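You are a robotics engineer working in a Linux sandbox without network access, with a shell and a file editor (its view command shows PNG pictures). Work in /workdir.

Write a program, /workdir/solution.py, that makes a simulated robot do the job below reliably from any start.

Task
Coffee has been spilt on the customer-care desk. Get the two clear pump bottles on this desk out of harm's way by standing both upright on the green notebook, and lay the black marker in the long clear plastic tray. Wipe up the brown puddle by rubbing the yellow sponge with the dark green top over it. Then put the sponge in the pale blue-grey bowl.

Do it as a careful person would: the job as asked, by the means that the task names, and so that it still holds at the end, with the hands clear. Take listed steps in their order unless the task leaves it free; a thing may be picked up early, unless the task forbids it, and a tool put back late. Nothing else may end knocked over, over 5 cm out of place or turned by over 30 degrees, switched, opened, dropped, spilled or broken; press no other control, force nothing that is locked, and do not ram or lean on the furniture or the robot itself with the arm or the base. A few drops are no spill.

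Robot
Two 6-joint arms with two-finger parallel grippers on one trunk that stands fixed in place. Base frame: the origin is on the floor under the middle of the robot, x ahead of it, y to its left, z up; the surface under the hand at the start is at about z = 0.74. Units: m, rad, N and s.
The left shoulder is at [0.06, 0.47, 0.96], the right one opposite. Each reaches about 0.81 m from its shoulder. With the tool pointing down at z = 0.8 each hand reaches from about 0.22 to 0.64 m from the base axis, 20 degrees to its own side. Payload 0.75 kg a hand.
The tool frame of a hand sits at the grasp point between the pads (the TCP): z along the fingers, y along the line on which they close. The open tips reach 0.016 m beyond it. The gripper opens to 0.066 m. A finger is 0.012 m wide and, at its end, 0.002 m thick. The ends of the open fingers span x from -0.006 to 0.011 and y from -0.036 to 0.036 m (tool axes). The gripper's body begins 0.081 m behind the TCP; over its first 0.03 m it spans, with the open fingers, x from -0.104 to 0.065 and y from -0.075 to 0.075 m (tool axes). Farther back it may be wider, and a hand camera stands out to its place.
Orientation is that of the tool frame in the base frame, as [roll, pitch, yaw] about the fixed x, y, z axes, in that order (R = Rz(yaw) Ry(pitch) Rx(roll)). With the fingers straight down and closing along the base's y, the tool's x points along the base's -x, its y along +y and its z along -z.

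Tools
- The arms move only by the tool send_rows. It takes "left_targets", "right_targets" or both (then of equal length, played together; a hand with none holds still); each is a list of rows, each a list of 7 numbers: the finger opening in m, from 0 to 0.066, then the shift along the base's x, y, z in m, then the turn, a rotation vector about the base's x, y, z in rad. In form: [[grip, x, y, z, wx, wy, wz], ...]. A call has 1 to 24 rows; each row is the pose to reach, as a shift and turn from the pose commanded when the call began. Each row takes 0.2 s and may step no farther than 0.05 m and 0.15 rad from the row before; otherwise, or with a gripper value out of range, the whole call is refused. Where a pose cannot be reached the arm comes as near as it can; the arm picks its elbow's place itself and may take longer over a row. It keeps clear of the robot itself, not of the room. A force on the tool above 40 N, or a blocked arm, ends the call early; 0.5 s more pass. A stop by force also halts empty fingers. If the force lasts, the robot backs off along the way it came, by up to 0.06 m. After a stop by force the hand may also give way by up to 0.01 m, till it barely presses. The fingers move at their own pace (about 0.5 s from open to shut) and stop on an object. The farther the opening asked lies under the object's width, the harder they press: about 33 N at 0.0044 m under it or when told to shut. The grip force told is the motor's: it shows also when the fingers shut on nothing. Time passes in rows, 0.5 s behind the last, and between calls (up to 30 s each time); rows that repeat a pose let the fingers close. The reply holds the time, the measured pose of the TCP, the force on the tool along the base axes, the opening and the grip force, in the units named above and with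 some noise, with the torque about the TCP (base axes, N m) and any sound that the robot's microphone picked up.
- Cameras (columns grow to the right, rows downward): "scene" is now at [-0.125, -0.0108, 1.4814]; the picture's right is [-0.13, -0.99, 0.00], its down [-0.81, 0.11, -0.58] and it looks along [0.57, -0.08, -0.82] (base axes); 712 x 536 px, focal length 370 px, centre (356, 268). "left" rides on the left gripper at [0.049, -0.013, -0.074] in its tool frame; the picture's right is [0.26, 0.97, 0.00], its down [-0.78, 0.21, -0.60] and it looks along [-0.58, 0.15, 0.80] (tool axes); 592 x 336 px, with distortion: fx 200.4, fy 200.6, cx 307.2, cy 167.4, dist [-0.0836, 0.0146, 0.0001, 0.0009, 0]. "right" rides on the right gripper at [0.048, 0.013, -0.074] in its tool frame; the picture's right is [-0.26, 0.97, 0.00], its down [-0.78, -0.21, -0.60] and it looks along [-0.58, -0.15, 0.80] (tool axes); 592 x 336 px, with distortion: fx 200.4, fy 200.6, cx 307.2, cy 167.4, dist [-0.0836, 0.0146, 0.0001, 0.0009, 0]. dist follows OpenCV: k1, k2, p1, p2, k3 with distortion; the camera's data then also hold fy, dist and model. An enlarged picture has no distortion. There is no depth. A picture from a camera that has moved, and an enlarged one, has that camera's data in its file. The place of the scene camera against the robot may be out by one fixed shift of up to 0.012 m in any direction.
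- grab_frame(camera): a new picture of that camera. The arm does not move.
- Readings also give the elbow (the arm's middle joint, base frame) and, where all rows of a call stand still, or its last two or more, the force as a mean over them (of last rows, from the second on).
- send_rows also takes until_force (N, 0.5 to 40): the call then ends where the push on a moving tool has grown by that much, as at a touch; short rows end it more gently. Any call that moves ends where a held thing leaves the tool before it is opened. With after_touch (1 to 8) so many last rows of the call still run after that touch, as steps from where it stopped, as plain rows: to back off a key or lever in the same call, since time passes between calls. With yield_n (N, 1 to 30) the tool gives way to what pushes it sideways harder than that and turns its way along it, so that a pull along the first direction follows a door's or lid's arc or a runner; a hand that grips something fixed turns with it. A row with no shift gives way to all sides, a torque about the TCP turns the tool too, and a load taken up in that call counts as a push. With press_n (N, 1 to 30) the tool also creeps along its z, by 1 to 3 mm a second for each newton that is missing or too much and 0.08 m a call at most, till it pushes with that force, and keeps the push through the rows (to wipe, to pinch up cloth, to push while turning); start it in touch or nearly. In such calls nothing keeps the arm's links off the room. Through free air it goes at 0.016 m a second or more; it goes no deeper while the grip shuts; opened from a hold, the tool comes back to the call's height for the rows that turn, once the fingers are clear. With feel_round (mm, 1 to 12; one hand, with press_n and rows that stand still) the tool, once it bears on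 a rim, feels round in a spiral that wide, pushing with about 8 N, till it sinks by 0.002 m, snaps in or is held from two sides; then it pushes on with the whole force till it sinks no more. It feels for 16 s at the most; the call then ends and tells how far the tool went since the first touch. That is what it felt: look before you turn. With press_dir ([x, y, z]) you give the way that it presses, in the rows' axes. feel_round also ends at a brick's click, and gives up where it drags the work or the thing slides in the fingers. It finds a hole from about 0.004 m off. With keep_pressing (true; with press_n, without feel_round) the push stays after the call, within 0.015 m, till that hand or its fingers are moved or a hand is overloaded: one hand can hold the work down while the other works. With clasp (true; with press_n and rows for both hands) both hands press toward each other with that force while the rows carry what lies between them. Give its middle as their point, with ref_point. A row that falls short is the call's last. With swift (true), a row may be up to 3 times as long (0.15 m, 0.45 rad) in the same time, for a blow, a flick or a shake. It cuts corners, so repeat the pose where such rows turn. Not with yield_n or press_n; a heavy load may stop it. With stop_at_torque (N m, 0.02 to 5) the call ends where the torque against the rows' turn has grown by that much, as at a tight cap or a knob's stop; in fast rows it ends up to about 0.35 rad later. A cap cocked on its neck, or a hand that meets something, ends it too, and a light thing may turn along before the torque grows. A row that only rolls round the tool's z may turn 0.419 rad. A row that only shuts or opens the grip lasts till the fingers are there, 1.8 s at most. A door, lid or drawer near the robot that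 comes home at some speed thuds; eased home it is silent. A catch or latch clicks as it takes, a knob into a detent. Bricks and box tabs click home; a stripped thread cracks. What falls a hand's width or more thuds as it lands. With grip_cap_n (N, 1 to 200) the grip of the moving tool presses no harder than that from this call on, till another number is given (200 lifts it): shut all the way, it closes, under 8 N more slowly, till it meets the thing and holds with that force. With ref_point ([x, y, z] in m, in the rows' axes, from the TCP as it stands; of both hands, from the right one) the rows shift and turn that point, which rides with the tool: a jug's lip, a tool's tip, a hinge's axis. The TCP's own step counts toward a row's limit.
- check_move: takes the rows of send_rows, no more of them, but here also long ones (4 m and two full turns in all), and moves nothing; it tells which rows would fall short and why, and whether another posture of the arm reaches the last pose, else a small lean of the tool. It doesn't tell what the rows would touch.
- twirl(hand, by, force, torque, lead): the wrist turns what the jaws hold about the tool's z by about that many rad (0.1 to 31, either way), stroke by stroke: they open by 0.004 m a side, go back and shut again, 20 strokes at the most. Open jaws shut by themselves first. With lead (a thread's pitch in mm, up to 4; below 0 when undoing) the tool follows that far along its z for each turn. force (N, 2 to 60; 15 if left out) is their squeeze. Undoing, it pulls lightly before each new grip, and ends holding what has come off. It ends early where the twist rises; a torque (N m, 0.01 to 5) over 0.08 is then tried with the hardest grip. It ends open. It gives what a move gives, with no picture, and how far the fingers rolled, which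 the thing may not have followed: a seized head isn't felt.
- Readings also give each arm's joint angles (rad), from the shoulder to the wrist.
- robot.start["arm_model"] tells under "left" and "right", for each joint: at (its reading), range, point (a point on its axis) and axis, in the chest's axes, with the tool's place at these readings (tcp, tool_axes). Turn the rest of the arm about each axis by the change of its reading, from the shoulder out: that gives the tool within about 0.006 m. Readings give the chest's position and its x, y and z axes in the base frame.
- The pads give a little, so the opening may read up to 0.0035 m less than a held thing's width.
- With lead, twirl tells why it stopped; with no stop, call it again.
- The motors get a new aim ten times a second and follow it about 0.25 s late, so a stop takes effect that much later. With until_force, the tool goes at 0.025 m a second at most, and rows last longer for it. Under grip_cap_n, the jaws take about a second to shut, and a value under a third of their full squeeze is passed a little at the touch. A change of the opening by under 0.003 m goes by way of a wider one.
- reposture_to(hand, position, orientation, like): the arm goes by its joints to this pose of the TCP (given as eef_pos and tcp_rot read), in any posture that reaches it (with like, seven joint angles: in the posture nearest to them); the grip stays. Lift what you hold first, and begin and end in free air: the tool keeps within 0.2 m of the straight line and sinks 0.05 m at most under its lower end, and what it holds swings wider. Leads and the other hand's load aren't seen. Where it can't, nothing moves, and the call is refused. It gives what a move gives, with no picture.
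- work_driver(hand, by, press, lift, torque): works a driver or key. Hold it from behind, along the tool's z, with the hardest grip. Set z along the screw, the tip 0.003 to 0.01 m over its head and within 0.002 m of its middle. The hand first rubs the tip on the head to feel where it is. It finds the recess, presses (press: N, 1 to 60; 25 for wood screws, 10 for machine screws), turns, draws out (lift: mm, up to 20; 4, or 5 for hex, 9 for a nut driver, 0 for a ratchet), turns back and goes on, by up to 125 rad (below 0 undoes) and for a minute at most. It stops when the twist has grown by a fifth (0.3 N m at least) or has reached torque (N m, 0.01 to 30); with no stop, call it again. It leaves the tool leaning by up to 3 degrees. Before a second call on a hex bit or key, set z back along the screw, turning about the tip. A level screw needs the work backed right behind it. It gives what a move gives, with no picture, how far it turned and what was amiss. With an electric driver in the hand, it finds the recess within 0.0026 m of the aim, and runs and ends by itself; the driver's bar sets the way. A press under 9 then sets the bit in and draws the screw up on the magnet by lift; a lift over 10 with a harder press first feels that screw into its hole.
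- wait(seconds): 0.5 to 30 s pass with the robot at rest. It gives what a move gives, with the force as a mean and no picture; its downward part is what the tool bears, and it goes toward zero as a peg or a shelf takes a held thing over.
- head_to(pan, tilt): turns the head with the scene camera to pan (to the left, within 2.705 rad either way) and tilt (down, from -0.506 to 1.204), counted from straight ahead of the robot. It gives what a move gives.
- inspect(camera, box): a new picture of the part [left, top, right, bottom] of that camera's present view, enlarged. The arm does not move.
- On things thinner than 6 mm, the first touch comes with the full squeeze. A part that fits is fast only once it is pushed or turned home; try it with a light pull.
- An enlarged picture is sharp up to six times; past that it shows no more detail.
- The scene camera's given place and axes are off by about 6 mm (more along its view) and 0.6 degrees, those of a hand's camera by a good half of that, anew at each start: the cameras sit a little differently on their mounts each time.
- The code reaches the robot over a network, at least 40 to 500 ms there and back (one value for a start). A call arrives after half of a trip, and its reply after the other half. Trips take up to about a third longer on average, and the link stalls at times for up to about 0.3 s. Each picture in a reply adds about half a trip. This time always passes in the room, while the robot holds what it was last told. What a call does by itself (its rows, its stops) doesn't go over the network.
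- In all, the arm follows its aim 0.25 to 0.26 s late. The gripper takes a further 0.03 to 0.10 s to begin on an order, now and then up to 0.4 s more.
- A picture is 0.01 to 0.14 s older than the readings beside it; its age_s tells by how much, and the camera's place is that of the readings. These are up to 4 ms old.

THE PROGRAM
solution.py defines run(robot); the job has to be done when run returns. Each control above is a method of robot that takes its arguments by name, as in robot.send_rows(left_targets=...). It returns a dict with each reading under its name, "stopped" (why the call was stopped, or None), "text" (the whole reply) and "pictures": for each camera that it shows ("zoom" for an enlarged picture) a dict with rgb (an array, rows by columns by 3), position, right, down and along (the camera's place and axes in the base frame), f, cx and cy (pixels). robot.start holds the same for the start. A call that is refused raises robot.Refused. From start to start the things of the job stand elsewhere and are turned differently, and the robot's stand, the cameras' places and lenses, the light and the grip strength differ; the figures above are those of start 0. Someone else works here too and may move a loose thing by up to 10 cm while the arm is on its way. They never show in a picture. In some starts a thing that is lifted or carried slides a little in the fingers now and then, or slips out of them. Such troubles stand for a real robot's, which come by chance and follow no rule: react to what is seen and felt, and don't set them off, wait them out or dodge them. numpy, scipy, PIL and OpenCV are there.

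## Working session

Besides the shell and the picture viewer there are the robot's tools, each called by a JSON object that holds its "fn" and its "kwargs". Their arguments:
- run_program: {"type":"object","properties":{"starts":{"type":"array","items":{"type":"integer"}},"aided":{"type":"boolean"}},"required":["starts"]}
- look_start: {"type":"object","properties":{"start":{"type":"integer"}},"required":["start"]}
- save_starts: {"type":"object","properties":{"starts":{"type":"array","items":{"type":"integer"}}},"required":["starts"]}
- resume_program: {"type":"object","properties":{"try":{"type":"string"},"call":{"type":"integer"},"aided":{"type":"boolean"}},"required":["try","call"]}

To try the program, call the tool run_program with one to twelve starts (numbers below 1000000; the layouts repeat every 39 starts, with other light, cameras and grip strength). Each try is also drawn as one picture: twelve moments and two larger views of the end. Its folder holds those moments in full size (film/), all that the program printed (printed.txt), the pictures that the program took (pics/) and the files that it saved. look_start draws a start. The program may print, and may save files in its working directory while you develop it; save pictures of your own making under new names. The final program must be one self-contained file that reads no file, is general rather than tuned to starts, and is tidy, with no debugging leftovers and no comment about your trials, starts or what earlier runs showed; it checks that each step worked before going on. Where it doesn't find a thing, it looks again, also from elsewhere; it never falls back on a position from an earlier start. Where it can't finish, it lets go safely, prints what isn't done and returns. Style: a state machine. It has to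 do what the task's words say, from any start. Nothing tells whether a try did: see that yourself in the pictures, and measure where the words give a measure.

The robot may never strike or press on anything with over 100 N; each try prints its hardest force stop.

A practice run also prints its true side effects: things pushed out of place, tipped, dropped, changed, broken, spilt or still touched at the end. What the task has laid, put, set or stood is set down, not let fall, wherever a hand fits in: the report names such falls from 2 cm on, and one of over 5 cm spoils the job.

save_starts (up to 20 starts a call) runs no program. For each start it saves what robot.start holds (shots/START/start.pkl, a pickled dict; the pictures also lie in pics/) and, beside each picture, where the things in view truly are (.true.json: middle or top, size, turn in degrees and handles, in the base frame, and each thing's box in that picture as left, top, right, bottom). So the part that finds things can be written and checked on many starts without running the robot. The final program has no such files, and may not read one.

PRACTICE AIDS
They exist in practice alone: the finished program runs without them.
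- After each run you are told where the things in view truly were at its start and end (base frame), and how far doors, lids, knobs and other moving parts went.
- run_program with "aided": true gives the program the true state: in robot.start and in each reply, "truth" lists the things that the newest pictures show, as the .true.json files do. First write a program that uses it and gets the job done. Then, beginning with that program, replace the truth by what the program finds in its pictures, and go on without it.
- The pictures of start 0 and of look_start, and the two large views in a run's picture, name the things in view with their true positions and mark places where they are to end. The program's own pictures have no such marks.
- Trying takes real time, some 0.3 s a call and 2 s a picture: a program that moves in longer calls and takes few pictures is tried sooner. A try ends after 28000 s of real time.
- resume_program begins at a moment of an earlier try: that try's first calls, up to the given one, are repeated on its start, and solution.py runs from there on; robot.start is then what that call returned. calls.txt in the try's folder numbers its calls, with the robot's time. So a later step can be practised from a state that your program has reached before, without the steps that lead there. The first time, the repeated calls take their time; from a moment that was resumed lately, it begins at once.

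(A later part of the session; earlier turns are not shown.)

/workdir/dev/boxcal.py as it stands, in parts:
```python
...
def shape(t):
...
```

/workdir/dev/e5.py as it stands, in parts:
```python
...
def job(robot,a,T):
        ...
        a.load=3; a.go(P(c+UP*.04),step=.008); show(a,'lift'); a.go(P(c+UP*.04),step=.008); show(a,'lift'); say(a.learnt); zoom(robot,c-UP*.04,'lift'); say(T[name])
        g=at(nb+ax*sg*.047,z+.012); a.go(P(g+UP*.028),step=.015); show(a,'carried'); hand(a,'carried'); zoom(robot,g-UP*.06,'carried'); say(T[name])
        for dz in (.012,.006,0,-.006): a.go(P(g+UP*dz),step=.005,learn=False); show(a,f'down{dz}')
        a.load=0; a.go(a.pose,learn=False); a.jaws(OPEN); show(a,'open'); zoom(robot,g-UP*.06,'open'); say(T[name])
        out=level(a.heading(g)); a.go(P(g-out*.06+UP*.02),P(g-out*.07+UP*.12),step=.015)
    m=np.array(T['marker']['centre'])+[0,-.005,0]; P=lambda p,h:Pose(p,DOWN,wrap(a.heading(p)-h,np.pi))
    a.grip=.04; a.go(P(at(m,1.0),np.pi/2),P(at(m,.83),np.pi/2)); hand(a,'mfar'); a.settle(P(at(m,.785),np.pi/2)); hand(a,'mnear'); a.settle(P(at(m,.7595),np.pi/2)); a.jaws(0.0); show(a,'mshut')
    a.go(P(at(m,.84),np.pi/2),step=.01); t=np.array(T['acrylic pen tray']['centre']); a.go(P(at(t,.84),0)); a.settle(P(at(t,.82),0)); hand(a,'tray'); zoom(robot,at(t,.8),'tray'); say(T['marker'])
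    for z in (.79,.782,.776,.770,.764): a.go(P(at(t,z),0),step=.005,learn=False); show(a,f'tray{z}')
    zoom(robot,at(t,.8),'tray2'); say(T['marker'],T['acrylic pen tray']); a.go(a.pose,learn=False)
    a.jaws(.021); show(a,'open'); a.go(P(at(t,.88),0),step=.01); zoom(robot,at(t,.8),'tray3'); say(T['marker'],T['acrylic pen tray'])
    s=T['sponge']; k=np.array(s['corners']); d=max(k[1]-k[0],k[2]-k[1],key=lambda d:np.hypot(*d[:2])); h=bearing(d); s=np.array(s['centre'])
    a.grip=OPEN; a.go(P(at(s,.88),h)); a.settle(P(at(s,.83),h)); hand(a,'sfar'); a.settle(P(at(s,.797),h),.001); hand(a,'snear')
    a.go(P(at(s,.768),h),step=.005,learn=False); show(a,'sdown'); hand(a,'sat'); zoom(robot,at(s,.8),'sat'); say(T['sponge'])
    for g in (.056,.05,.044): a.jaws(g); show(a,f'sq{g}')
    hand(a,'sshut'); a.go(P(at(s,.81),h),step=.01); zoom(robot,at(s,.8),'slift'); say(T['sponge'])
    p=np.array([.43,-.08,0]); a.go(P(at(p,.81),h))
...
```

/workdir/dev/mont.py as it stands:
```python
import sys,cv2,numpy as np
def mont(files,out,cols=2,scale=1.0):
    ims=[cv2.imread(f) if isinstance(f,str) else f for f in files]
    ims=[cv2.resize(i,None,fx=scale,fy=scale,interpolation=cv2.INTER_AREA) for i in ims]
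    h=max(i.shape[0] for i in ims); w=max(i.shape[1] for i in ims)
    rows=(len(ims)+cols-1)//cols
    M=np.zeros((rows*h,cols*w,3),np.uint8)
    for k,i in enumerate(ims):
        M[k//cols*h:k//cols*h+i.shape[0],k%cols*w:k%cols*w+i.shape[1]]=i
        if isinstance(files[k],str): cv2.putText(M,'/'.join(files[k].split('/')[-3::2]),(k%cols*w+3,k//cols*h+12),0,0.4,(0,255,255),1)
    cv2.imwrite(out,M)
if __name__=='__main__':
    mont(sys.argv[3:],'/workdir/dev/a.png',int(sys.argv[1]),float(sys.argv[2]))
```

```bash
cd /workdir/dev; cat > lv.py <<'E'
import sys,pickle,cv2
from mont import mont
L=pickle.load(open(f'../runs/{sys.argv[1]}/log.pkl','rb')); ims=[]
tags=sys.argv[4:]
for l in L:
    if tags and l[0] not in tags and l[1] not in tags and l[0]+':'+l[1][0] not in tags: continue
    im=l[2]['rgb'][...,::-1].copy()
    if im.shape[0]>400: im=cv2.resize(im,None,fx=.627,fy=.627,interpolation=cv2.INTER_AREA)
    cv2.putText(im,l[0],(5,18),0,.6,(0,255,255),2); ims.append(im)
mont(ims,'a.png',int(sys.argv[2]),float(sys.argv[3]))
E
sed "s/'size': \[[^]]*\], //g; s/'name': //g" ../runs/008_start0/out.txt; python3 lv.py 008_start0 4 0.68 far:r near:r shut:r carried:s mnear tray tray2 tray3
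```

```text
at p [0.5459 0.0086 0.9132] pitch 35.2 q4 0.023 F [-7.3, -5.4, -2.6] gap 0.0659 0.0 []
shut p [0.5477 0.0078 0.9143] pitch 34.9 q4 -0.007 F [-2.3, -4.0, -0.3] gap 0.0307 32.8 []
{'front sanitizer bottle', 'centre': [0.545, 0.01, 0.835], 'yaw': 172.0, 'tilt': 0, 'foot_top_z': [0.74, 0.93]}
lift p [0.5469 0.0084 0.95  ] pitch 35.3 q4 -0.012 F [-1.4, -2.1, -5.7] gap 0.0307 33.1 []
lift p [0.5464 0.0093 0.9516] pitch 35.2 q4 0.003 F [8.1, 9.9, -3.7] gap 0.0307 33.4 []
[[-0.0002 -0.0083  0.002   0.     -0.001   0.    ]
 [-0.0033 -0.0005  0.0049  0.     -0.0048  0.    ]]
{'front sanitizer bottle', 'centre': [0.544, 0.011, 0.872], 'yaw': 172.0, 'tilt': 0, 'foot_top_z': [0.777, 0.967]}
carried p [0.4035 0.1463 0.9484] pitch 35.6 q4 -0.014 F [11.1, 19.0, -2.1] gap 0.0307 33.4 []
{'front sanitizer bottle', 'centre': [0.401, 0.147, 0.868], 'yaw': -172.0, 'tilt': 1, 'foot_top_z': [0.772, 0.963]}
down0.012 p [0.4031 0.1448 0.9326] pitch 35.5 q4 0.003 F [8.5, 17.8, -2.9] gap 0.0307 33.3 []
down0.006 p [0.4024 0.1441 0.9295] pitch 35.2 q4 0.017 F [0.6, 2.8, -3.6] gap 0.0307 33.0 []
down0 p [0.4036 0.1456 0.9292] pitch 34.5 q4 0.016 F [7.2, 13.1, 0.4] gap 0.0307 33.1 []
down-0.006 p [0.4036 0.146  0.9286] pitch 33.9 q4 -0.005 F [9.9, 17.0, 2.7] gap 0.0307 32.7 []
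open p [0.4034 0.1459 0.928 ] pitch 33.7 q4 0.016 F [11.2, 18.4, -0.4] gap 0.0657 0.0 []
{'front sanitizer bottle', 'centre': [0.4, 0.146, 0.848], 'yaw': -171.0, 'tilt': 0, 'foot_top_z': [0.753, 0.942]}
at p [ 0.6415 -0.1303  0.9057] pitch 40.1 q4 -0.010 F [-9.0, -5.2, -3.2] gap 0.0657 0.0 []
shut p [ 0.6419 -0.1292  0.909 ] pitch 39.6 q4 -0.007 F [5.5, 3.8, 0.6] gap 0.0314 32.6 []
{'back sanitizer bottle', 'centre': [0.642, -0.129, 0.832], 'yaw': 66.0, 'tilt': 2, 'foot_top_z': [0.739, 0.924]}
lift p [ 0.6424 -0.1295  0.9434] pitch 40.0 q4 0.005 F [5.3, 2.1, -4.2] gap 0.0314 33.4 []
lift p [ 0.6427 -0.1294  0.9443] pitch 40.1 q4 0.005 F [8.9, 4.7, -2.1] gap 0.0314 33.6 []
[[-0.     -0.0056 -0.0038  0.      0.0005  0.    ]
 [ 0.0006  0.0017  0.0036  0.     -0.0036  0.    ]]
{'back sanitizer bottle', 'centre': [0.643, -0.13, 0.867], 'yaw': 66.0, 'tilt': 3, 'foot_top_z': [0.774, 0.96]}
carried p [0.3364 0.0787 0.9407] pitch 40.6 q4 0.016 F [4.3, 6.6, -4.9] gap 0.0314 33.0 []
{'back sanitizer bottle', 'centre': [0.337, 0.078, 0.862], 'yaw': 99.0, 'tilt': 3, 'foot_top_z': [0.768, 0.955]}
down0.012 p [0.3342 0.0787 0.925 ] pitch 40.7 q4 0.000 F [-2.2, -1.9, -5.0] gap 0.0314 32.6 []
down0.006 p [0.3348 0.0786 0.9246] pitch 40.1 q4 -0.002 F [-1.6, -1.8, -5.2] gap 0.0314 33.2 []
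down0 p [0.335  0.0794 0.9245] pitch 39.3 q4 -0.002 F [-4.6, -8.9, -3.4] gap 0.0314 33.0 []
down-0.006 p [0.3362 0.0812 0.9246] pitch 38.6 q4 -0.017 F [-2.0, -7.5, 0.1] gap 0.0314 32.8 []
open p [0.335  0.0818 0.9249] pitch 38.7 q4 -0.002 F [0.9, 0.0, -3.4] gap 0.0659 0.1 []
{'back sanitizer bottle', 'centre': [0.337, 0.073, 0.844], 'yaw': 99.0, 'tilt': 0, 'foot_top_z': [0.753, 0.934]}
mshut p [ 0.4806 -0.2884  0.7598] pitch 89.6 q4 -0.002 F [3.7, 1.9, 0.3] gap 0.0157 33.2 []
{'marker', 'centre': [0.409, -0.381, 0.81], 'yaw': 91.0, 'tilt': 90, 'foot_top_z': [0.798, 0.821]}
tray0.79 p [ 0.4022 -0.379   0.7904] pitch 89.7 q4 -0.002 F [2.4, 0.9, -2.8] gap 0.0155 33.1 []
tray0.782 p [ 0.4007 -0.3808  0.7814] pitch 90.3 q4 0.003 F [-2.2, -0.6, -3.8] gap 0.0155 33.1 []
tray0.776 p [ 0.4022 -0.3795  0.7761] pitch 89.8 q4 -0.002 F [3.1, 1.2, -0.6] gap 0.0155 33.3 []
tray0.77 p [ 0.4019 -0.3804  0.7705] pitch 90.0 q4 0.000 F [2.4, 1.0, -1.3] gap 0.0155 32.4 []
tray0.764 p [ 0.4029 -0.3803  0.7674] pitch 89.9 q4 0.002 F [-2.2, -0.5, 3.3] gap 0.0155 33.4 []
{'marker', 'centre': [0.409, -0.38, 0.758], 'yaw': 91.0, 'tilt': 90, 'foot_top_z': [0.746, 0.769]} {'acrylic pen tray', 'centre': [0.403, -0.38, 0.764], 'yaw': -180.0, 'tilt': 0, 'foot_top_z': [0.74, 0.788]}
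open p [ 0.4038 -0.3805  0.7678] pitch 89.6 q4 0.002 F [-1.4, 0.4, -1.5] gap 0.0165 0.0 []
{'marker', 'centre': [0.408, -0.379, 0.869], 'yaw': 92.0, 'tilt': 90, 'foot_top_z': [0.858, 0.881]} {'acrylic pen tray', 'centre': [0.401, -0.379, 0.875], 'yaw': -179.0, 'tilt': 1, 'foot_top_z': [0.85, 0.9]}
```

View /workdir/dev/a.png

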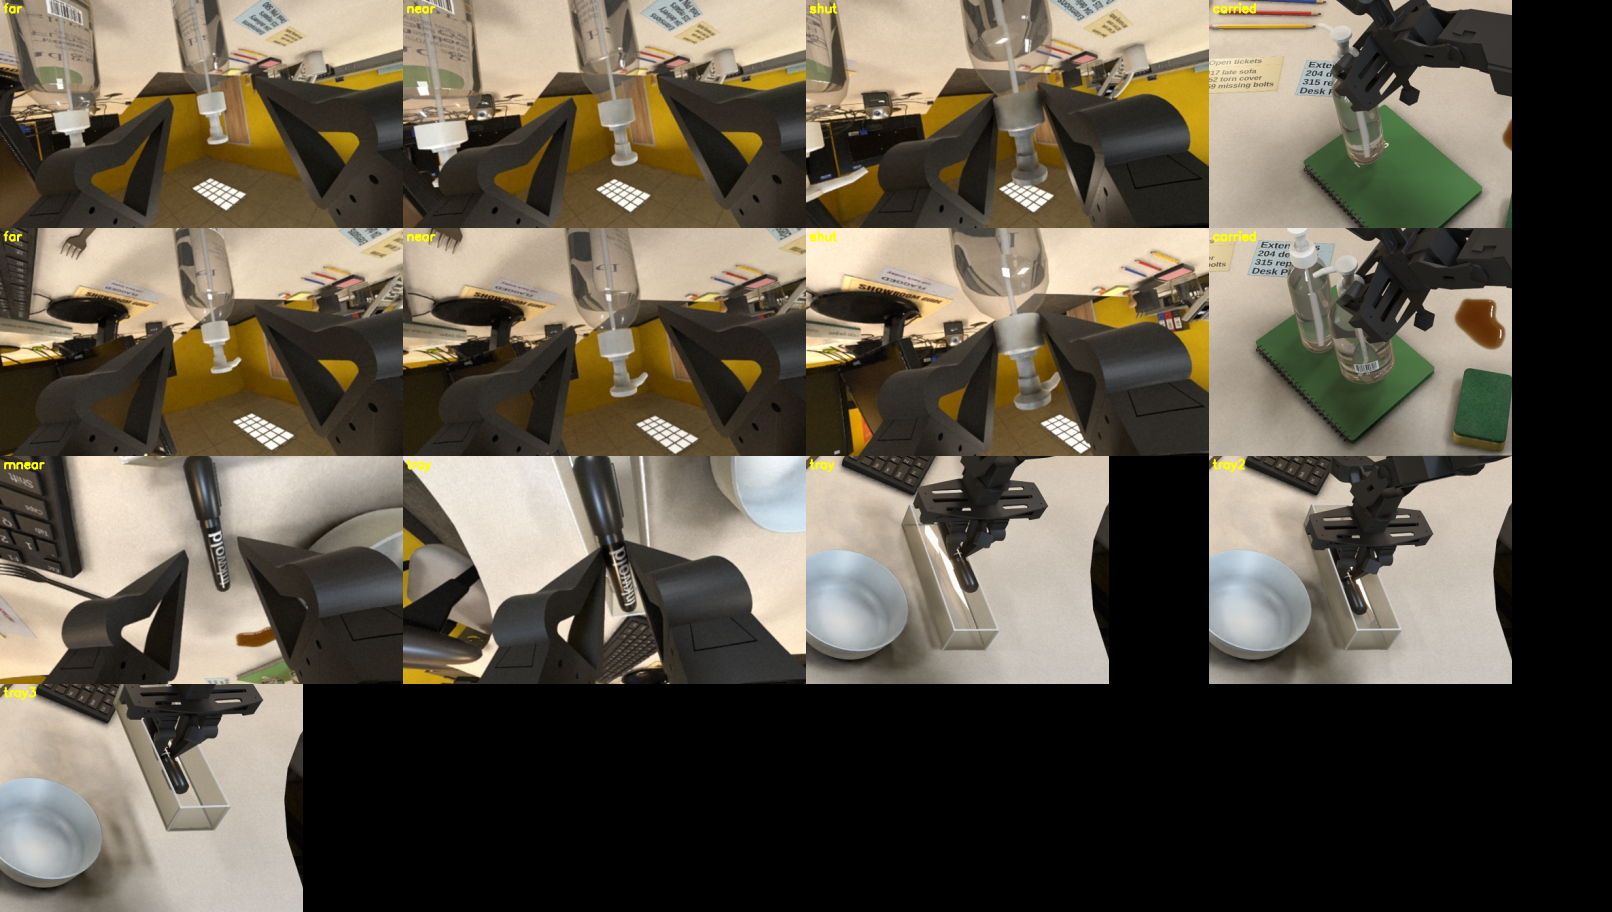

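```bash
cd /workdir/dev; sed -i "s/(.79,.782,.776,.770,.764)/(.79,.782,.776)/" e5.py; cat src/a_head.py src/b_arm.py ehelp.py e5.py > ../solution.py
```

```text
(no output)
```

{"fn": "run_program", "kwargs": {"starts": [39], "aided": true}}

```text
start 39: the program crashed; ended at 166 s after 88 calls; force stops 0; side effects: notebook was pushed out of place; sponge is still touched; sponge was laid on the spill, not wiped over it; picture: runs/009_start39/film.png
truly, at the start (base frame, m): front sanitizer bottle middle [0.547, 0.009, 0.835], turned 172.0 degrees; notebook middle [0.369, 0.113, 0.746], turned -45.0 degrees; back sanitizer bottle middle [0.643, -0.13, 0.831], turned 67.0 degrees; marker middle [0.48, -0.283, 0.749], turned -180.0 degrees; acrylic pen tray top [0.402, -0.38, 0.743], turned 180.0 degrees; sponge middle [0.285, -0.076, 0.756]; plastic bowl middle [0.342, -0.224, 0.768], turned -165.0 degrees; mug middle [0.59, 0.68, 0.787], turned 20.0 degrees; acrylic pen tray middle [0.402, -0.38, 0.764], turned 180.0 degrees; coaching phone speaker key middle [0.641, 0.781, 0.78], slid to 0.0 (shut 0.0, open 0.002); coaching phone mute key middle [0.659, 0.781, 0.801], slid to 0.0 (shut 0.0, open 0.002); coaching phone hold key middle [0.677, 0.781, 0.823], slid to 0.0 (shut 0.0, open 0.002); marker cap middle [0.479, -0.331, 0.75], turned -180.0 degrees; coaching phone hash key middle [0.641, 0.815, 0.78], slid to 0.0 (shut 0.0, open 0.002); coaching phone nine key middle [0.653, 0.815, 0.795], slid to 0.0 (shut 0.0, open 0.002); coaching phone six key middle [0.665, 0.815, 0.809], slid to 0.0 (shut 0.0, open 0.002)
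truly, at the end (base frame, m): front sanitizer bottle middle [0.371, 0.182, 0.848], turned 171.0 degrees; notebook middle [0.332, 0.16, 0.746], turned -63.0 degrees; back sanitizer bottle middle [0.365, 0.044, 0.831], turned 94.0 degrees; marker middle [0.408, -0.38, 0.753], turned 93.0 degrees; acrylic pen tray top [0.403, -0.379, 0.743], turned -179.0 degrees; sponge middle [0.284, -0.076, 0.756]; plastic bowl middle [0.342, -0.224, 0.768], turned -165.0 degrees; back sanitizer bottle pump middle [0.365, 0.048, 0.942], slid to -0.0 (shut 0.0, open 0.013); marker cap middle [0.361, -0.382, 0.754], turned 93.0 degrees; acrylic pen tray middle [0.403, -0.379, 0.764], turned -179.0 degrees; front sanitizer bottle pump middle [0.375, 0.185, 0.963], slid to -0.0 (shut 0.0, open 0.013); extension card middle [0.56, 0.21, 0.74], turned -94.0 degrees; mug middle [0.59, 0.68, 0.787], turned 20.0 degrees; tick key middle [0.632, -0.32, 0.758], slid to 0.0 (shut 0.0, open 0.003); escape key middle [0.644, -0.302, 0.759], slid to 0.0 (shut 0.0, open 0.003); tab key middle [0.625, -0.339, 0.757], slid to 0.0 (shut 0.0, open 0.003)
truly, parts that move: coaching phone speaker key slides from 0 (shut) to 2 (open) mm: 0 at the start, 0 to 0 on the way, 0 at the end; coaching phone mute key slides from 0 (shut) to 2 (open) mm: 0 at the start, 0 to 0 on the way, 0 at the end; coaching phone hold key slides from 0 (shut) to 2 (open) mm: 0 at the start, 0 to 0 on the way, 0 at the end; coaching phone hash key slides from 0 (shut) to 2 (open) mm: 0 at the start, 0 to 0 on the way, 0 at the end; coaching phone nine key slides from 0 (shut) to 2 (open) mm: 0 at the start, 0 to 0 on the way, 0 at the end; coaching phone six key slides from 0 (shut) to 2 (open) mm: 0 at the start, 0 to 0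 on the way, 0 at the end; back sanitizer bottle pump slides from 0 (shut) to 13 (open) mm: -0 at the start, -0 to 1.7 on the way, -0 at the end; front sanitizer bottle pump slides from 0 (shut) to 13 (open) mm: -0 at the start, -0 to -0 on the way, -0 at the end
Traceback (most recent call last):
  File "solution.py", line 246, in run
    try: job(robot,a,T)
         ~~~^^^^^^^^^^^
  File "solution.py", line 269, in job
    for g in (.056,.05,.044): a.jaws(g); show(a,f'sq{g}')
                              ~~~~~~^^^
  File "solution.py", line 214, in jaws
    self.play([self.aim] * 2, **options)
    ~~~~~~~~~^^^^^^^^^^^^^^^^^^^^^^^^^^^
  File "solution.py", line 167, in play
    raise Setback(reply["stopped"])
<run_path>.Setback: stopped in row 2 (right hand): the held thing left the tool; the commanded pose is now the measured one
```

```bash
cd /workdir/dev; sed "s/'size': \[[^]]*\], //g; s/'name': //g" ../runs/009_start39/out.txt | cut -c1-170; python3 lv.py 009_start39 4 0.68 at:r shut lift carried:s  sfar snear sat
```

```text
at p [0.5464 0.0092 0.9122] pitch 35.4 q4 0.016 F [1.9, 3.6, -0.9] gap 0.0659 0.2 []
shut p [0.5483 0.0082 0.9136] pitch 35.0 q4 -0.019 F [4.2, 3.2, 1.5] gap 0.0306 32.6 []
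{'front sanitizer bottle', 'centre': [0.545, 0.01, 0.835], 'yaw': 171.0, 'tilt': 0, 'foot_top_z': [0.74, 0.93]}
lift p [0.5462 0.0084 0.9466] pitch 35.5 q4 0.010 F [3.7, 3.9, -3.6] gap 0.0306 33.0 []
lift p [0.5479 0.0092 0.952 ] pitch 35.2 q4 -0.010 F [1.4, 0.2, -3.5] gap 0.0306 33.2 []
[[ 0.0008 -0.0084 -0.0001  0.     -0.0044  0.    ]
 [ 0.      0.0007  0.      0.     -0.003   0.    ]]
{'front sanitizer bottle', 'centre': [0.545, 0.01, 0.873], 'yaw': 171.0, 'tilt': 0, 'foot_top_z': [0.778, 0.968]}
carried p [0.4016 0.1458 0.9491] pitch 35.4 q4 -0.009 F [6.3, 10.2, -2.6] gap 0.0306 32.9 []
{'front sanitizer bottle', 'centre': [0.398, 0.146, 0.869], 'yaw': -172.0, 'tilt': 1, 'foot_top_z': [0.774, 0.964]}
down0.012 p [0.401  0.1465 0.9328] pitch 35.5 q4 0.002 F [2.9, 7.2, -5.9] gap 0.0306 32.7 []
down0.006 p [0.4009 0.147  0.9328] pitch 35.1 q4 0.007 F [2.3, 6.5, -3.6] gap 0.0306 33.2 []
down0 p [0.402  0.1476 0.9286] pitch 34.6 q4 -0.007 F [7.0, 10.2, -1.5] gap 0.0306 32.6 []
down-0.006 p [0.403  0.1476 0.9285] pitch 34.1 q4 -0.010 F [-6.1, -9.8, -3.5] gap 0.0304 33.1 []
open p [0.4031 0.1479 0.9293] pitch 33.9 q4 -0.007 F [4.1, 8.5, -0.8] gap 0.0659 0.0 []
{'front sanitizer bottle', 'centre': [0.399, 0.146, 0.848], 'yaw': -172.0, 'tilt': 0, 'foot_top_z': [0.753, 0.942]}
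at p [ 0.642  -0.1315  0.9049] pitch 40.3 q4 0.003 F [-10.3, -6.7, -3.8] gap 0.0659 0.1 []
shut p [ 0.6422 -0.1299  0.909 ] pitch 39.8 q4 -0.002 F [-9.6, -4.9, 1.1] gap 0.0314 32.5 []
{'back sanitizer bottle', 'centre': [0.642, -0.13, 0.832], 'yaw': 65.0, 'tilt': 2, 'foot_top_z': [0.739, 0.924]}
lift p [ 0.6419 -0.129   0.9409] pitch 40.5 q4 0.003 F [-6.7, -5.2, -7.0] gap 0.0184 32.7 []
lift p [ 0.6426 -0.1281  0.946 ] pitch 39.7 q4 0.017 F [12.3, 9.1, -0.7] gap 0.0184 33.2 []
[[ 0.0002 -0.0075 -0.001   0.     -0.0012  0.    ]
 [-0.0004  0.0009  0.      0.     -0.0036  0.    ]]
{'back sanitizer bottle', 'centre': [0.64, -0.133, 0.839], 'yaw': 65.0, 'tilt': 2, 'foot_top_z': [0.747, 0.931]}
carried p [0.3384 0.0764 0.9409] pitch 40.7 q4 -0.014 F [-1.7, -5.3, -9.0] gap 0.0179 33.3 []
{'back sanitizer bottle', 'centre': [0.351, 0.06, 0.835], 'yaw': 96.0, 'tilt': 11, 'foot_top_z': [0.737, 0.933]}
down0.012 p [0.3369 0.0809 0.939 ] pitch 39.1 q4 -0.005 F [1.7, 2.5, 1.5] gap 0.0179 33.1 []
down0.006 p [0.3376 0.0824 0.9386] pitch 38.2 q4 0.016 F [3.0, 7.2, 3.7] gap 0.0179 34.0 []
down0 p [0.3381 0.0841 0.9384] pitch 37.4 q4 -0.003 F [-2.1, -3.3, 2.4] gap 0.0179 33.1 []
down-0.006 p [0.3373 0.0862 0.9382] pitch 36.8 q4 0.017 F [-1.2, -3.1, 4.3] gap 0.0179 33.1 []
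open p [0.3382 0.0859 0.9392] pitch 36.9 q4 -0.052 F [2.5, 0.9, -1.8] gap 0.0657 0.5 []
{'back sanitizer bottle', 'centre': [0.356, 0.047, 0.833], 'yaw': 95.0, 'tilt': 5, 'foot_top_z': [0.739, 0.927]}
mshut p [ 0.4813 -0.2867  0.7594] pitch 89.7 q4 -0.003 F [10.7, 5.1, 0.9] gap 0.0158 32.9 []
{'marker', 'centre': [0.407, -0.38, 0.81], 'yaw': 92.0, 'tilt': 90, 'foot_top_z': [0.798, 0.821]}
tray0.79 p [ 0.4022 -0.3796  0.7904] pitch 89.9 q4 0.002 F [5.4, 2.4, -3.2] gap 0.0156 33.3 []
tray0.782 p [ 0.4024 -0.3802  0.7835] pitch 90.0 q4 -0.002 F [-4.7, -1.1, -0.9] gap 0.0156 32.9 []
tray0.776 p [ 0.4031 -0.3798  0.7764] pitch 89.9 q4 0.002 F [2.2, 1.1, -3.3] gap 0.0156 33.4 []
{'marker', 'centre': [0.408, -0.379, 0.766], 'yaw': 92.0, 'tilt': 90, 'foot_top_z': [0.754, 0.777]} {'acrylic pen tray', 'centre': [0.402, -0.38, 0.764], 'yaw': 180.0, 't
open p [ 0.4031 -0.3799  0.7768] pitch 89.9 q4 0.003 F [4.1, 1.4, -4.0] gap 0.0205 0.0 []
{'marker', 'centre': [0.408, -0.38, 0.753], 'yaw': 93.0, 'tilt': 89, 'foot_top_z': [0.741, 0.766]} {'acrylic pen tray', 'centre': [0.403, -0.379, 0.764], 'yaw': -179.0, '
sdown p [ 0.285  -0.0767  0.7685] pitch 90.0 q4 -0.002 F [-4.2, -8.6, -1.8] gap 0.0657 0.1 []
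{'sponge', 'centre': [0.285, -0.076, 0.756], 'corners': [[0.323, -0.115, 0.769], [0.335, -0.057, 0.743], [0.248, -0.038, 0.743], [0.235, -0.096, 0.743]], 'top_z': 0.772}
sq0.056 p [ 0.2841 -0.0763  0.769 ] pitch 90.1 q4 0.003 F [-5.5, -7.4, -0.3] gap 0.0566 2.9 []
```

View /workdir/dev/a.png

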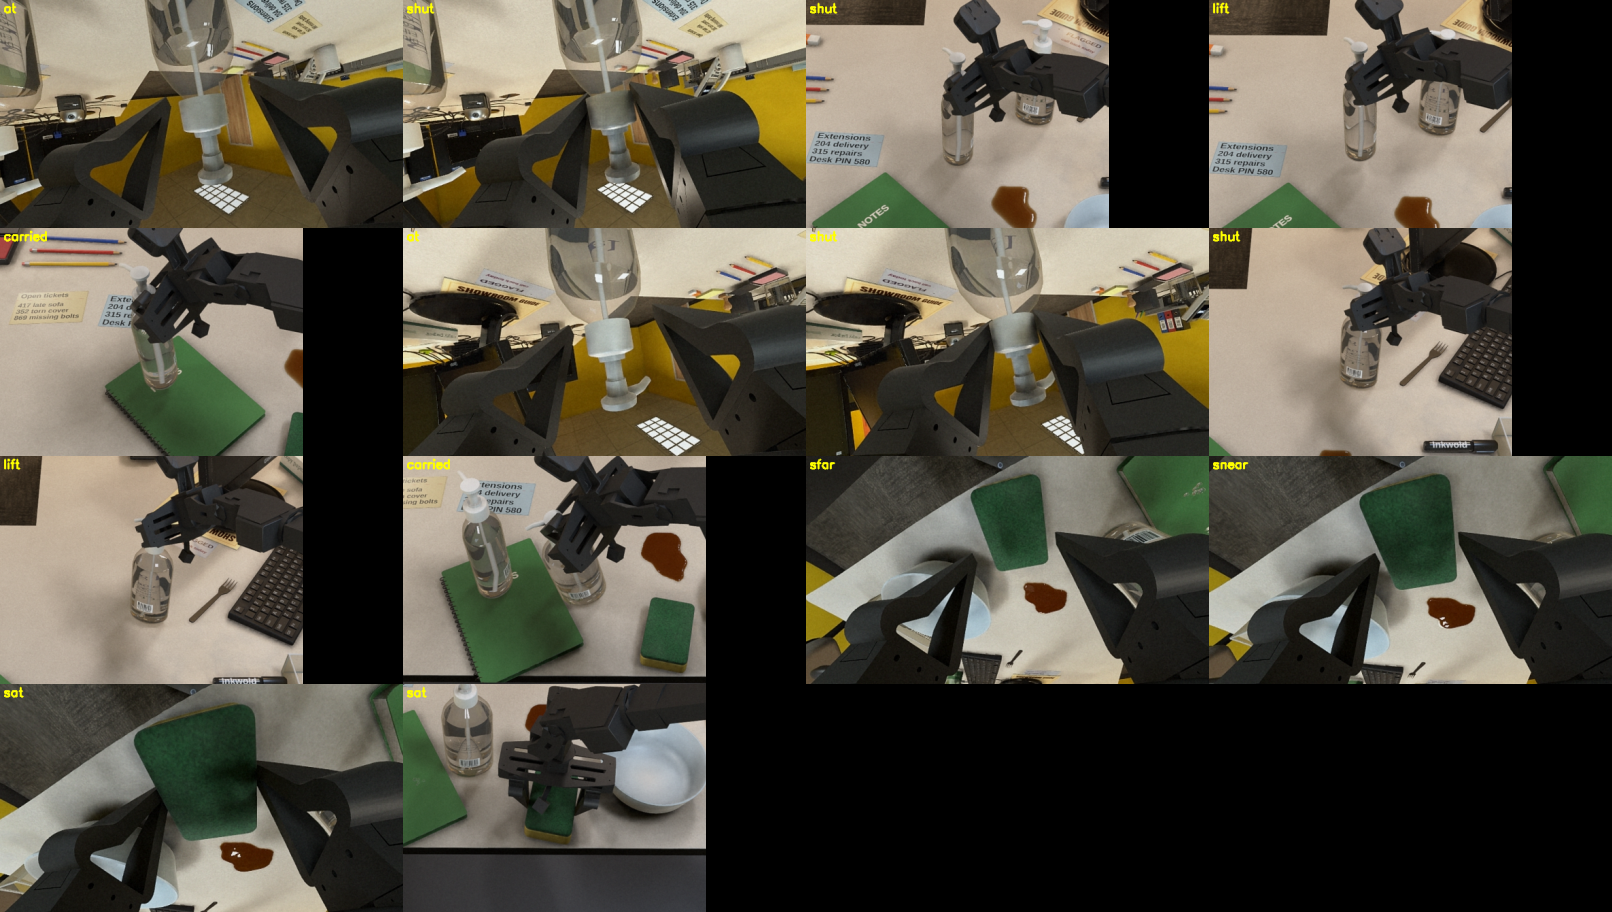

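```bash
cd /workdir; ls; ls dev dev/src runs; cat dev/src/a_head.py dev/src/b_arm.py
```

```text
dev
pics
runs
shots
solution.py
start0
dev:
a.png
an1.pkl
an1.py
an2.py
an3.py
an4.pkl
an4.py
an5.py
an6.py
an7.py
b.png
base0.py
boxcal.py
common.py
e1.py
e2.py
e3.py
e4.py
e5.py
ehelp.py
lv.py
m0.png
m1.png
m2.png
m3.png
mont.py
src
x005.npy

dev/src:
a_head.py
b_arm.py

runs:
003_start0
004_start0
004_start39
004_start78
005_start0
006_start0
007_start0
007_start1
007_start20
008_start0
009_start39
"""Clear the customer-care desk and wipe up the coffee.

A state machine stands both pump bottles on the notebook, lays the marker in
the tray, wipes the puddle with the sponge and puts the sponge in the bowl.
The head camera finds the things and checks every step; the hand cameras guide
the last centimetres, since the arms' readings are only roughly true.
"""
import copy
from collections import Counter, namedtuple

import cv2
import numpy as np
from scipy.ndimage import map_coordinates
from scipy.optimize import least_squares
from scipy.spatial.transform import Rotation

DESK = 0.74
UP = np.array([0.0, 0.0, 1.0])
OPEN = 0.066
TIP = 0.016                       # the fingertips reach this far beyond the TCP
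DOWN = np.pi / 2                  # pitch of a tool that points straight down


class Setback(Exception):
    """A step did not work out; the state machine decides how to go on."""


def turn(vector):
    return cv2.Rodrigues(np.asarray(vector, float))[0]


def turn_vector(matrix):
    return Rotation.from_matrix(matrix).as_rotvec()


def level(angle):
    return np.array([np.cos(angle), np.sin(angle), 0.0])


def bearing(vector):
    return np.arctan2(vector[1], vector[0])


def wrap(angle, period=2 * np.pi):
    return (angle + period / 2) % period - period / 2


def at(place, z):
    return np.array([place[0], place[1], z])


def apart(a, b):
    return np.hypot(a[0] - b[0], a[1] - b[1])


# ---------------------------------------------------------------- the arms

Pose = namedtuple("Pose", "place pitch roll")


class Arm:
    """One arm, with the tool kept in the upright plane through its shoulder.

    The joints stick, so each is aimed beyond its goal by a lead that depends
    on its load and direction and is learnt from every free move.
    """

    UPPER, CRANK, FORE, HAND = 0.30585, 0.196, 0.3, 0.1998
    TOOL = np.array([[0.0, 0.0, 1.0], [0.0, 1.0, 0.0], [-1.0, 0.0, 0.0]])
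    LEAD = np.array([[-2.3, -11, 0, 0, -5.5, -3], [2.3, 1, 1, 0, 0.5, 3]]) * 1e-3
    LEAD_PER_NM = np.array([[0, -3.5, -3, 0, 0, 0], [0, -0.7, 0, 0, 0, 0]]) * 1e-3

    def __init__(self, robot, side):
        self.robot, self.side = robot, side
        self.outward = 1 if side == "left" else -1
        self.mirror = np.array([-self.outward, 1, 1, -self.outward, 1, -self.outward])
        self.shoulder = np.array([0.06, 0.47 * self.outward, 0.96])
        self.learnt = np.zeros((2, 6))
        self.grip, self.load = OPEN, 0.0
        self.aim = None
        self.read(robot.start)

    def read(self, reply):
        def value(name):
            return np.array(reply[f"{self.side}_{name}"])
        self.place, self.angles = value("eef_pos"), value("tcp_rot")
        self.axes = Rotation.from_euler("xyz", self.angles).as_matrix()
        self.posture = value("joint angles")
        q = np.delete(self.posture, 2) * self.mirror
        self.joints = np.r_[q[:3], 0.0, q[4], q[5] + q[3] * np.cos(q[4])]
        self.gap = float(value("finger_gap"))
        self.squeeze = float(value("gripper_force"))

    @property
    def pose(self):
        return Pose(self.place, self.joints[[1, 2, 4]].sum() - np.pi / 2, self.joints[5])

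    def heading(self, place):
        return bearing(place[:2] - self.shoulder[:2])

    def forward(self, q):
        """Place and axes of the tool at these joint angles."""
        waist = turn([0, 0, q[0]])
        fore = waist @ turn([0, q[1] + q[2] - np.pi / 2, 0])
        axes = fore @ turn([q[3], 0, 0]) @ turn([0, q[4], 0]) @ turn([q[5], 0, 0]) @ self.TOOL
        upper = waist @ [np.sin(q[1] + self.CRANK), 0, np.cos(q[1] + self.CRANK)]
        place = self.shoulder + self.UPPER * upper + self.FORE * fore[:, 0] + self.HAND * axes[:, 2]
        return place, axes

    def wrist(self, place, pitch):
        """How far out from the shoulder, and how far above it, the wrist lies."""
        return (apart(place, self.shoulder) - self.HAND * np.cos(pitch),
                place[2] - self.shoulder[2] + self.HAND * np.sin(pitch))

    def stretch(self, place, pitch):
        return np.hypot(*self.wrist(place, pitch))

    def inverse(self, pose):
        out, up = self.wrist(pose.place, pose.pitch)
        span = np.hypot(out, up)
        if not 0.15 < span < 0.598:
            raise Setback(f"the {self.side} arm cannot reach there")
        a, b = self.UPPER, self.FORE
        lean = np.arctan2(out, up) - np.arccos((a * a + span * span - b * b) / (2 * a * span))
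        bend = np.pi - np.arccos((a * a + b * b - span * span) / (2 * a * b))
        return np.array([self.heading(pose.place), lean - self.CRANK, bend + self.CRANK, 0.0,
                         pose.pitch + np.pi / 2 - lean - bend, pose.roll])

    def leads(self, q):
        """How far beyond its goal each joint is aimed, going down (row 0) and up (row 1)."""
        upper = np.sin(q[1] + self.CRANK)
        fore, hand = np.sin(q[1] + q[2]), np.sin(q[1] + q[2] + q[4])
        torque = np.zeros(6)
        torque[4] = (0.9 + self.load * self.HAND) * hand
        torque[2] = (4.5 + self.load * self.FORE) * fore + torque[4]
        torque[1] = (7.9 + self.load * self.UPPER) * upper + torque[2]
        return self.LEAD + self.LEAD_PER_NM * torque + self.learnt

    def anchor(self):
        """Command the present pose outright, so that the aim is known."""
        self.aim = self.place.copy(), self.axes.copy()
        try:
            self.read(self.robot.reposture_to(
                hand=self.side, position=self.place.tolist(), orientation=self.angles.tolist(),
                like=self.posture.tolist()))
        except self.robot.Refused as refusal:
            print(f"The {self.side} arm keeps its aim: {refusal}")

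    def play(self, aims, **options):
        """Send tool poses as rows, split so as to keep within a row's limits."""
        poses, last = [], self.aim
        for place, axes in aims:
            shift, twist = place - last[0], turn_vector(axes @ last[1].T)
            parts = int(max(np.linalg.norm(shift) / 0.049, np.linalg.norm(twist) / 0.145)) + 1
            poses += [(last[0] + shift * k / parts, turn(twist * k / parts) @ last[1])
                      for k in range(1, parts + 1)]
            last = poses[-1]
        for first in range(0, len(poses), 20):
            batch = poses[first:first + 20]
            rows = [np.r_[self.grip, place - self.aim[0], turn_vector(axes @ self.aim[1].T)].tolist()
                    for place, axes in batch]
            reply = self.robot.send_rows(**{f"{self.side}_targets": rows}, **options)
            self.read(reply)
            self.aim = batch[-1]
            if reply["stopped"]:
                self.anchor()
                raise Setback(reply["stopped"])

    def follow(self, path, learn=True):
        """Run through joint angles, then slacken so that the arm stays where it is."""
        start, reached = self.joints, self.joints.copy()
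        way = np.zeros(6)
        aims = []
        for q in path:
            step = np.where(abs(q - reached) > 0.0015, q - reached, 0.0)
            way = np.where(step != 0, np.sign(step), way)
            low, high = self.leads(q)
            lead = (low + high) / 2 + way * (high - low) / 2
            if not aims:
                aims.append(reached + lead)
            reached = reached + step
            aims.append(reached + lead)
        aims += [aims[-1]] * 2 + [reached + self.leads(reached).mean(0)]
        self.play([self.forward(q) for q in aims])
        if learn:
            miss = np.clip(reached - self.joints, -0.012, 0.012)
            stuck = abs(self.joints - start) < 0.0015
            for j in np.flatnonzero(way[:5]):
                self.learnt[int(way[j] > 0), j] += miss[j] * (1.0 if stuck[j] else 0.4)
            self.learnt = np.clip(self.learnt, -0.025, 0.025)

    def between(self, a, b, step):
        """Poses along the straight way from a to b, without a."""
        count = int(max(np.linalg.norm(b.place - a.place) / step, abs(b.pitch - a.pitch) / (3 * step),
                        abs(b.roll - a.roll) / 0.11)) + 1
        return [Pose(*(u + (v - u) * k / count for u, v in zip(a, b))) for k in range(1, count + 1)]

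    def go(self, *poses, step=0.025, learn=True):
        path, last = [], self.pose
        for pose in poses:
            path += self.between(last, pose, step)
            last = pose
        self.follow([self.inverse(pose) for pose in path], learn)

    def settle(self, pose, within=0.002, tries=4, step=0.01):
        """Go to a pose and correct until the reading is near enough."""
        for _ in range(tries):
            self.go(pose, step=step)
            if np.linalg.norm(self.place - pose.place) < within:
                break

    def jaws(self, opening, **options):
        self.grip = opening
        self.play([self.aim] * 2, **options)
```

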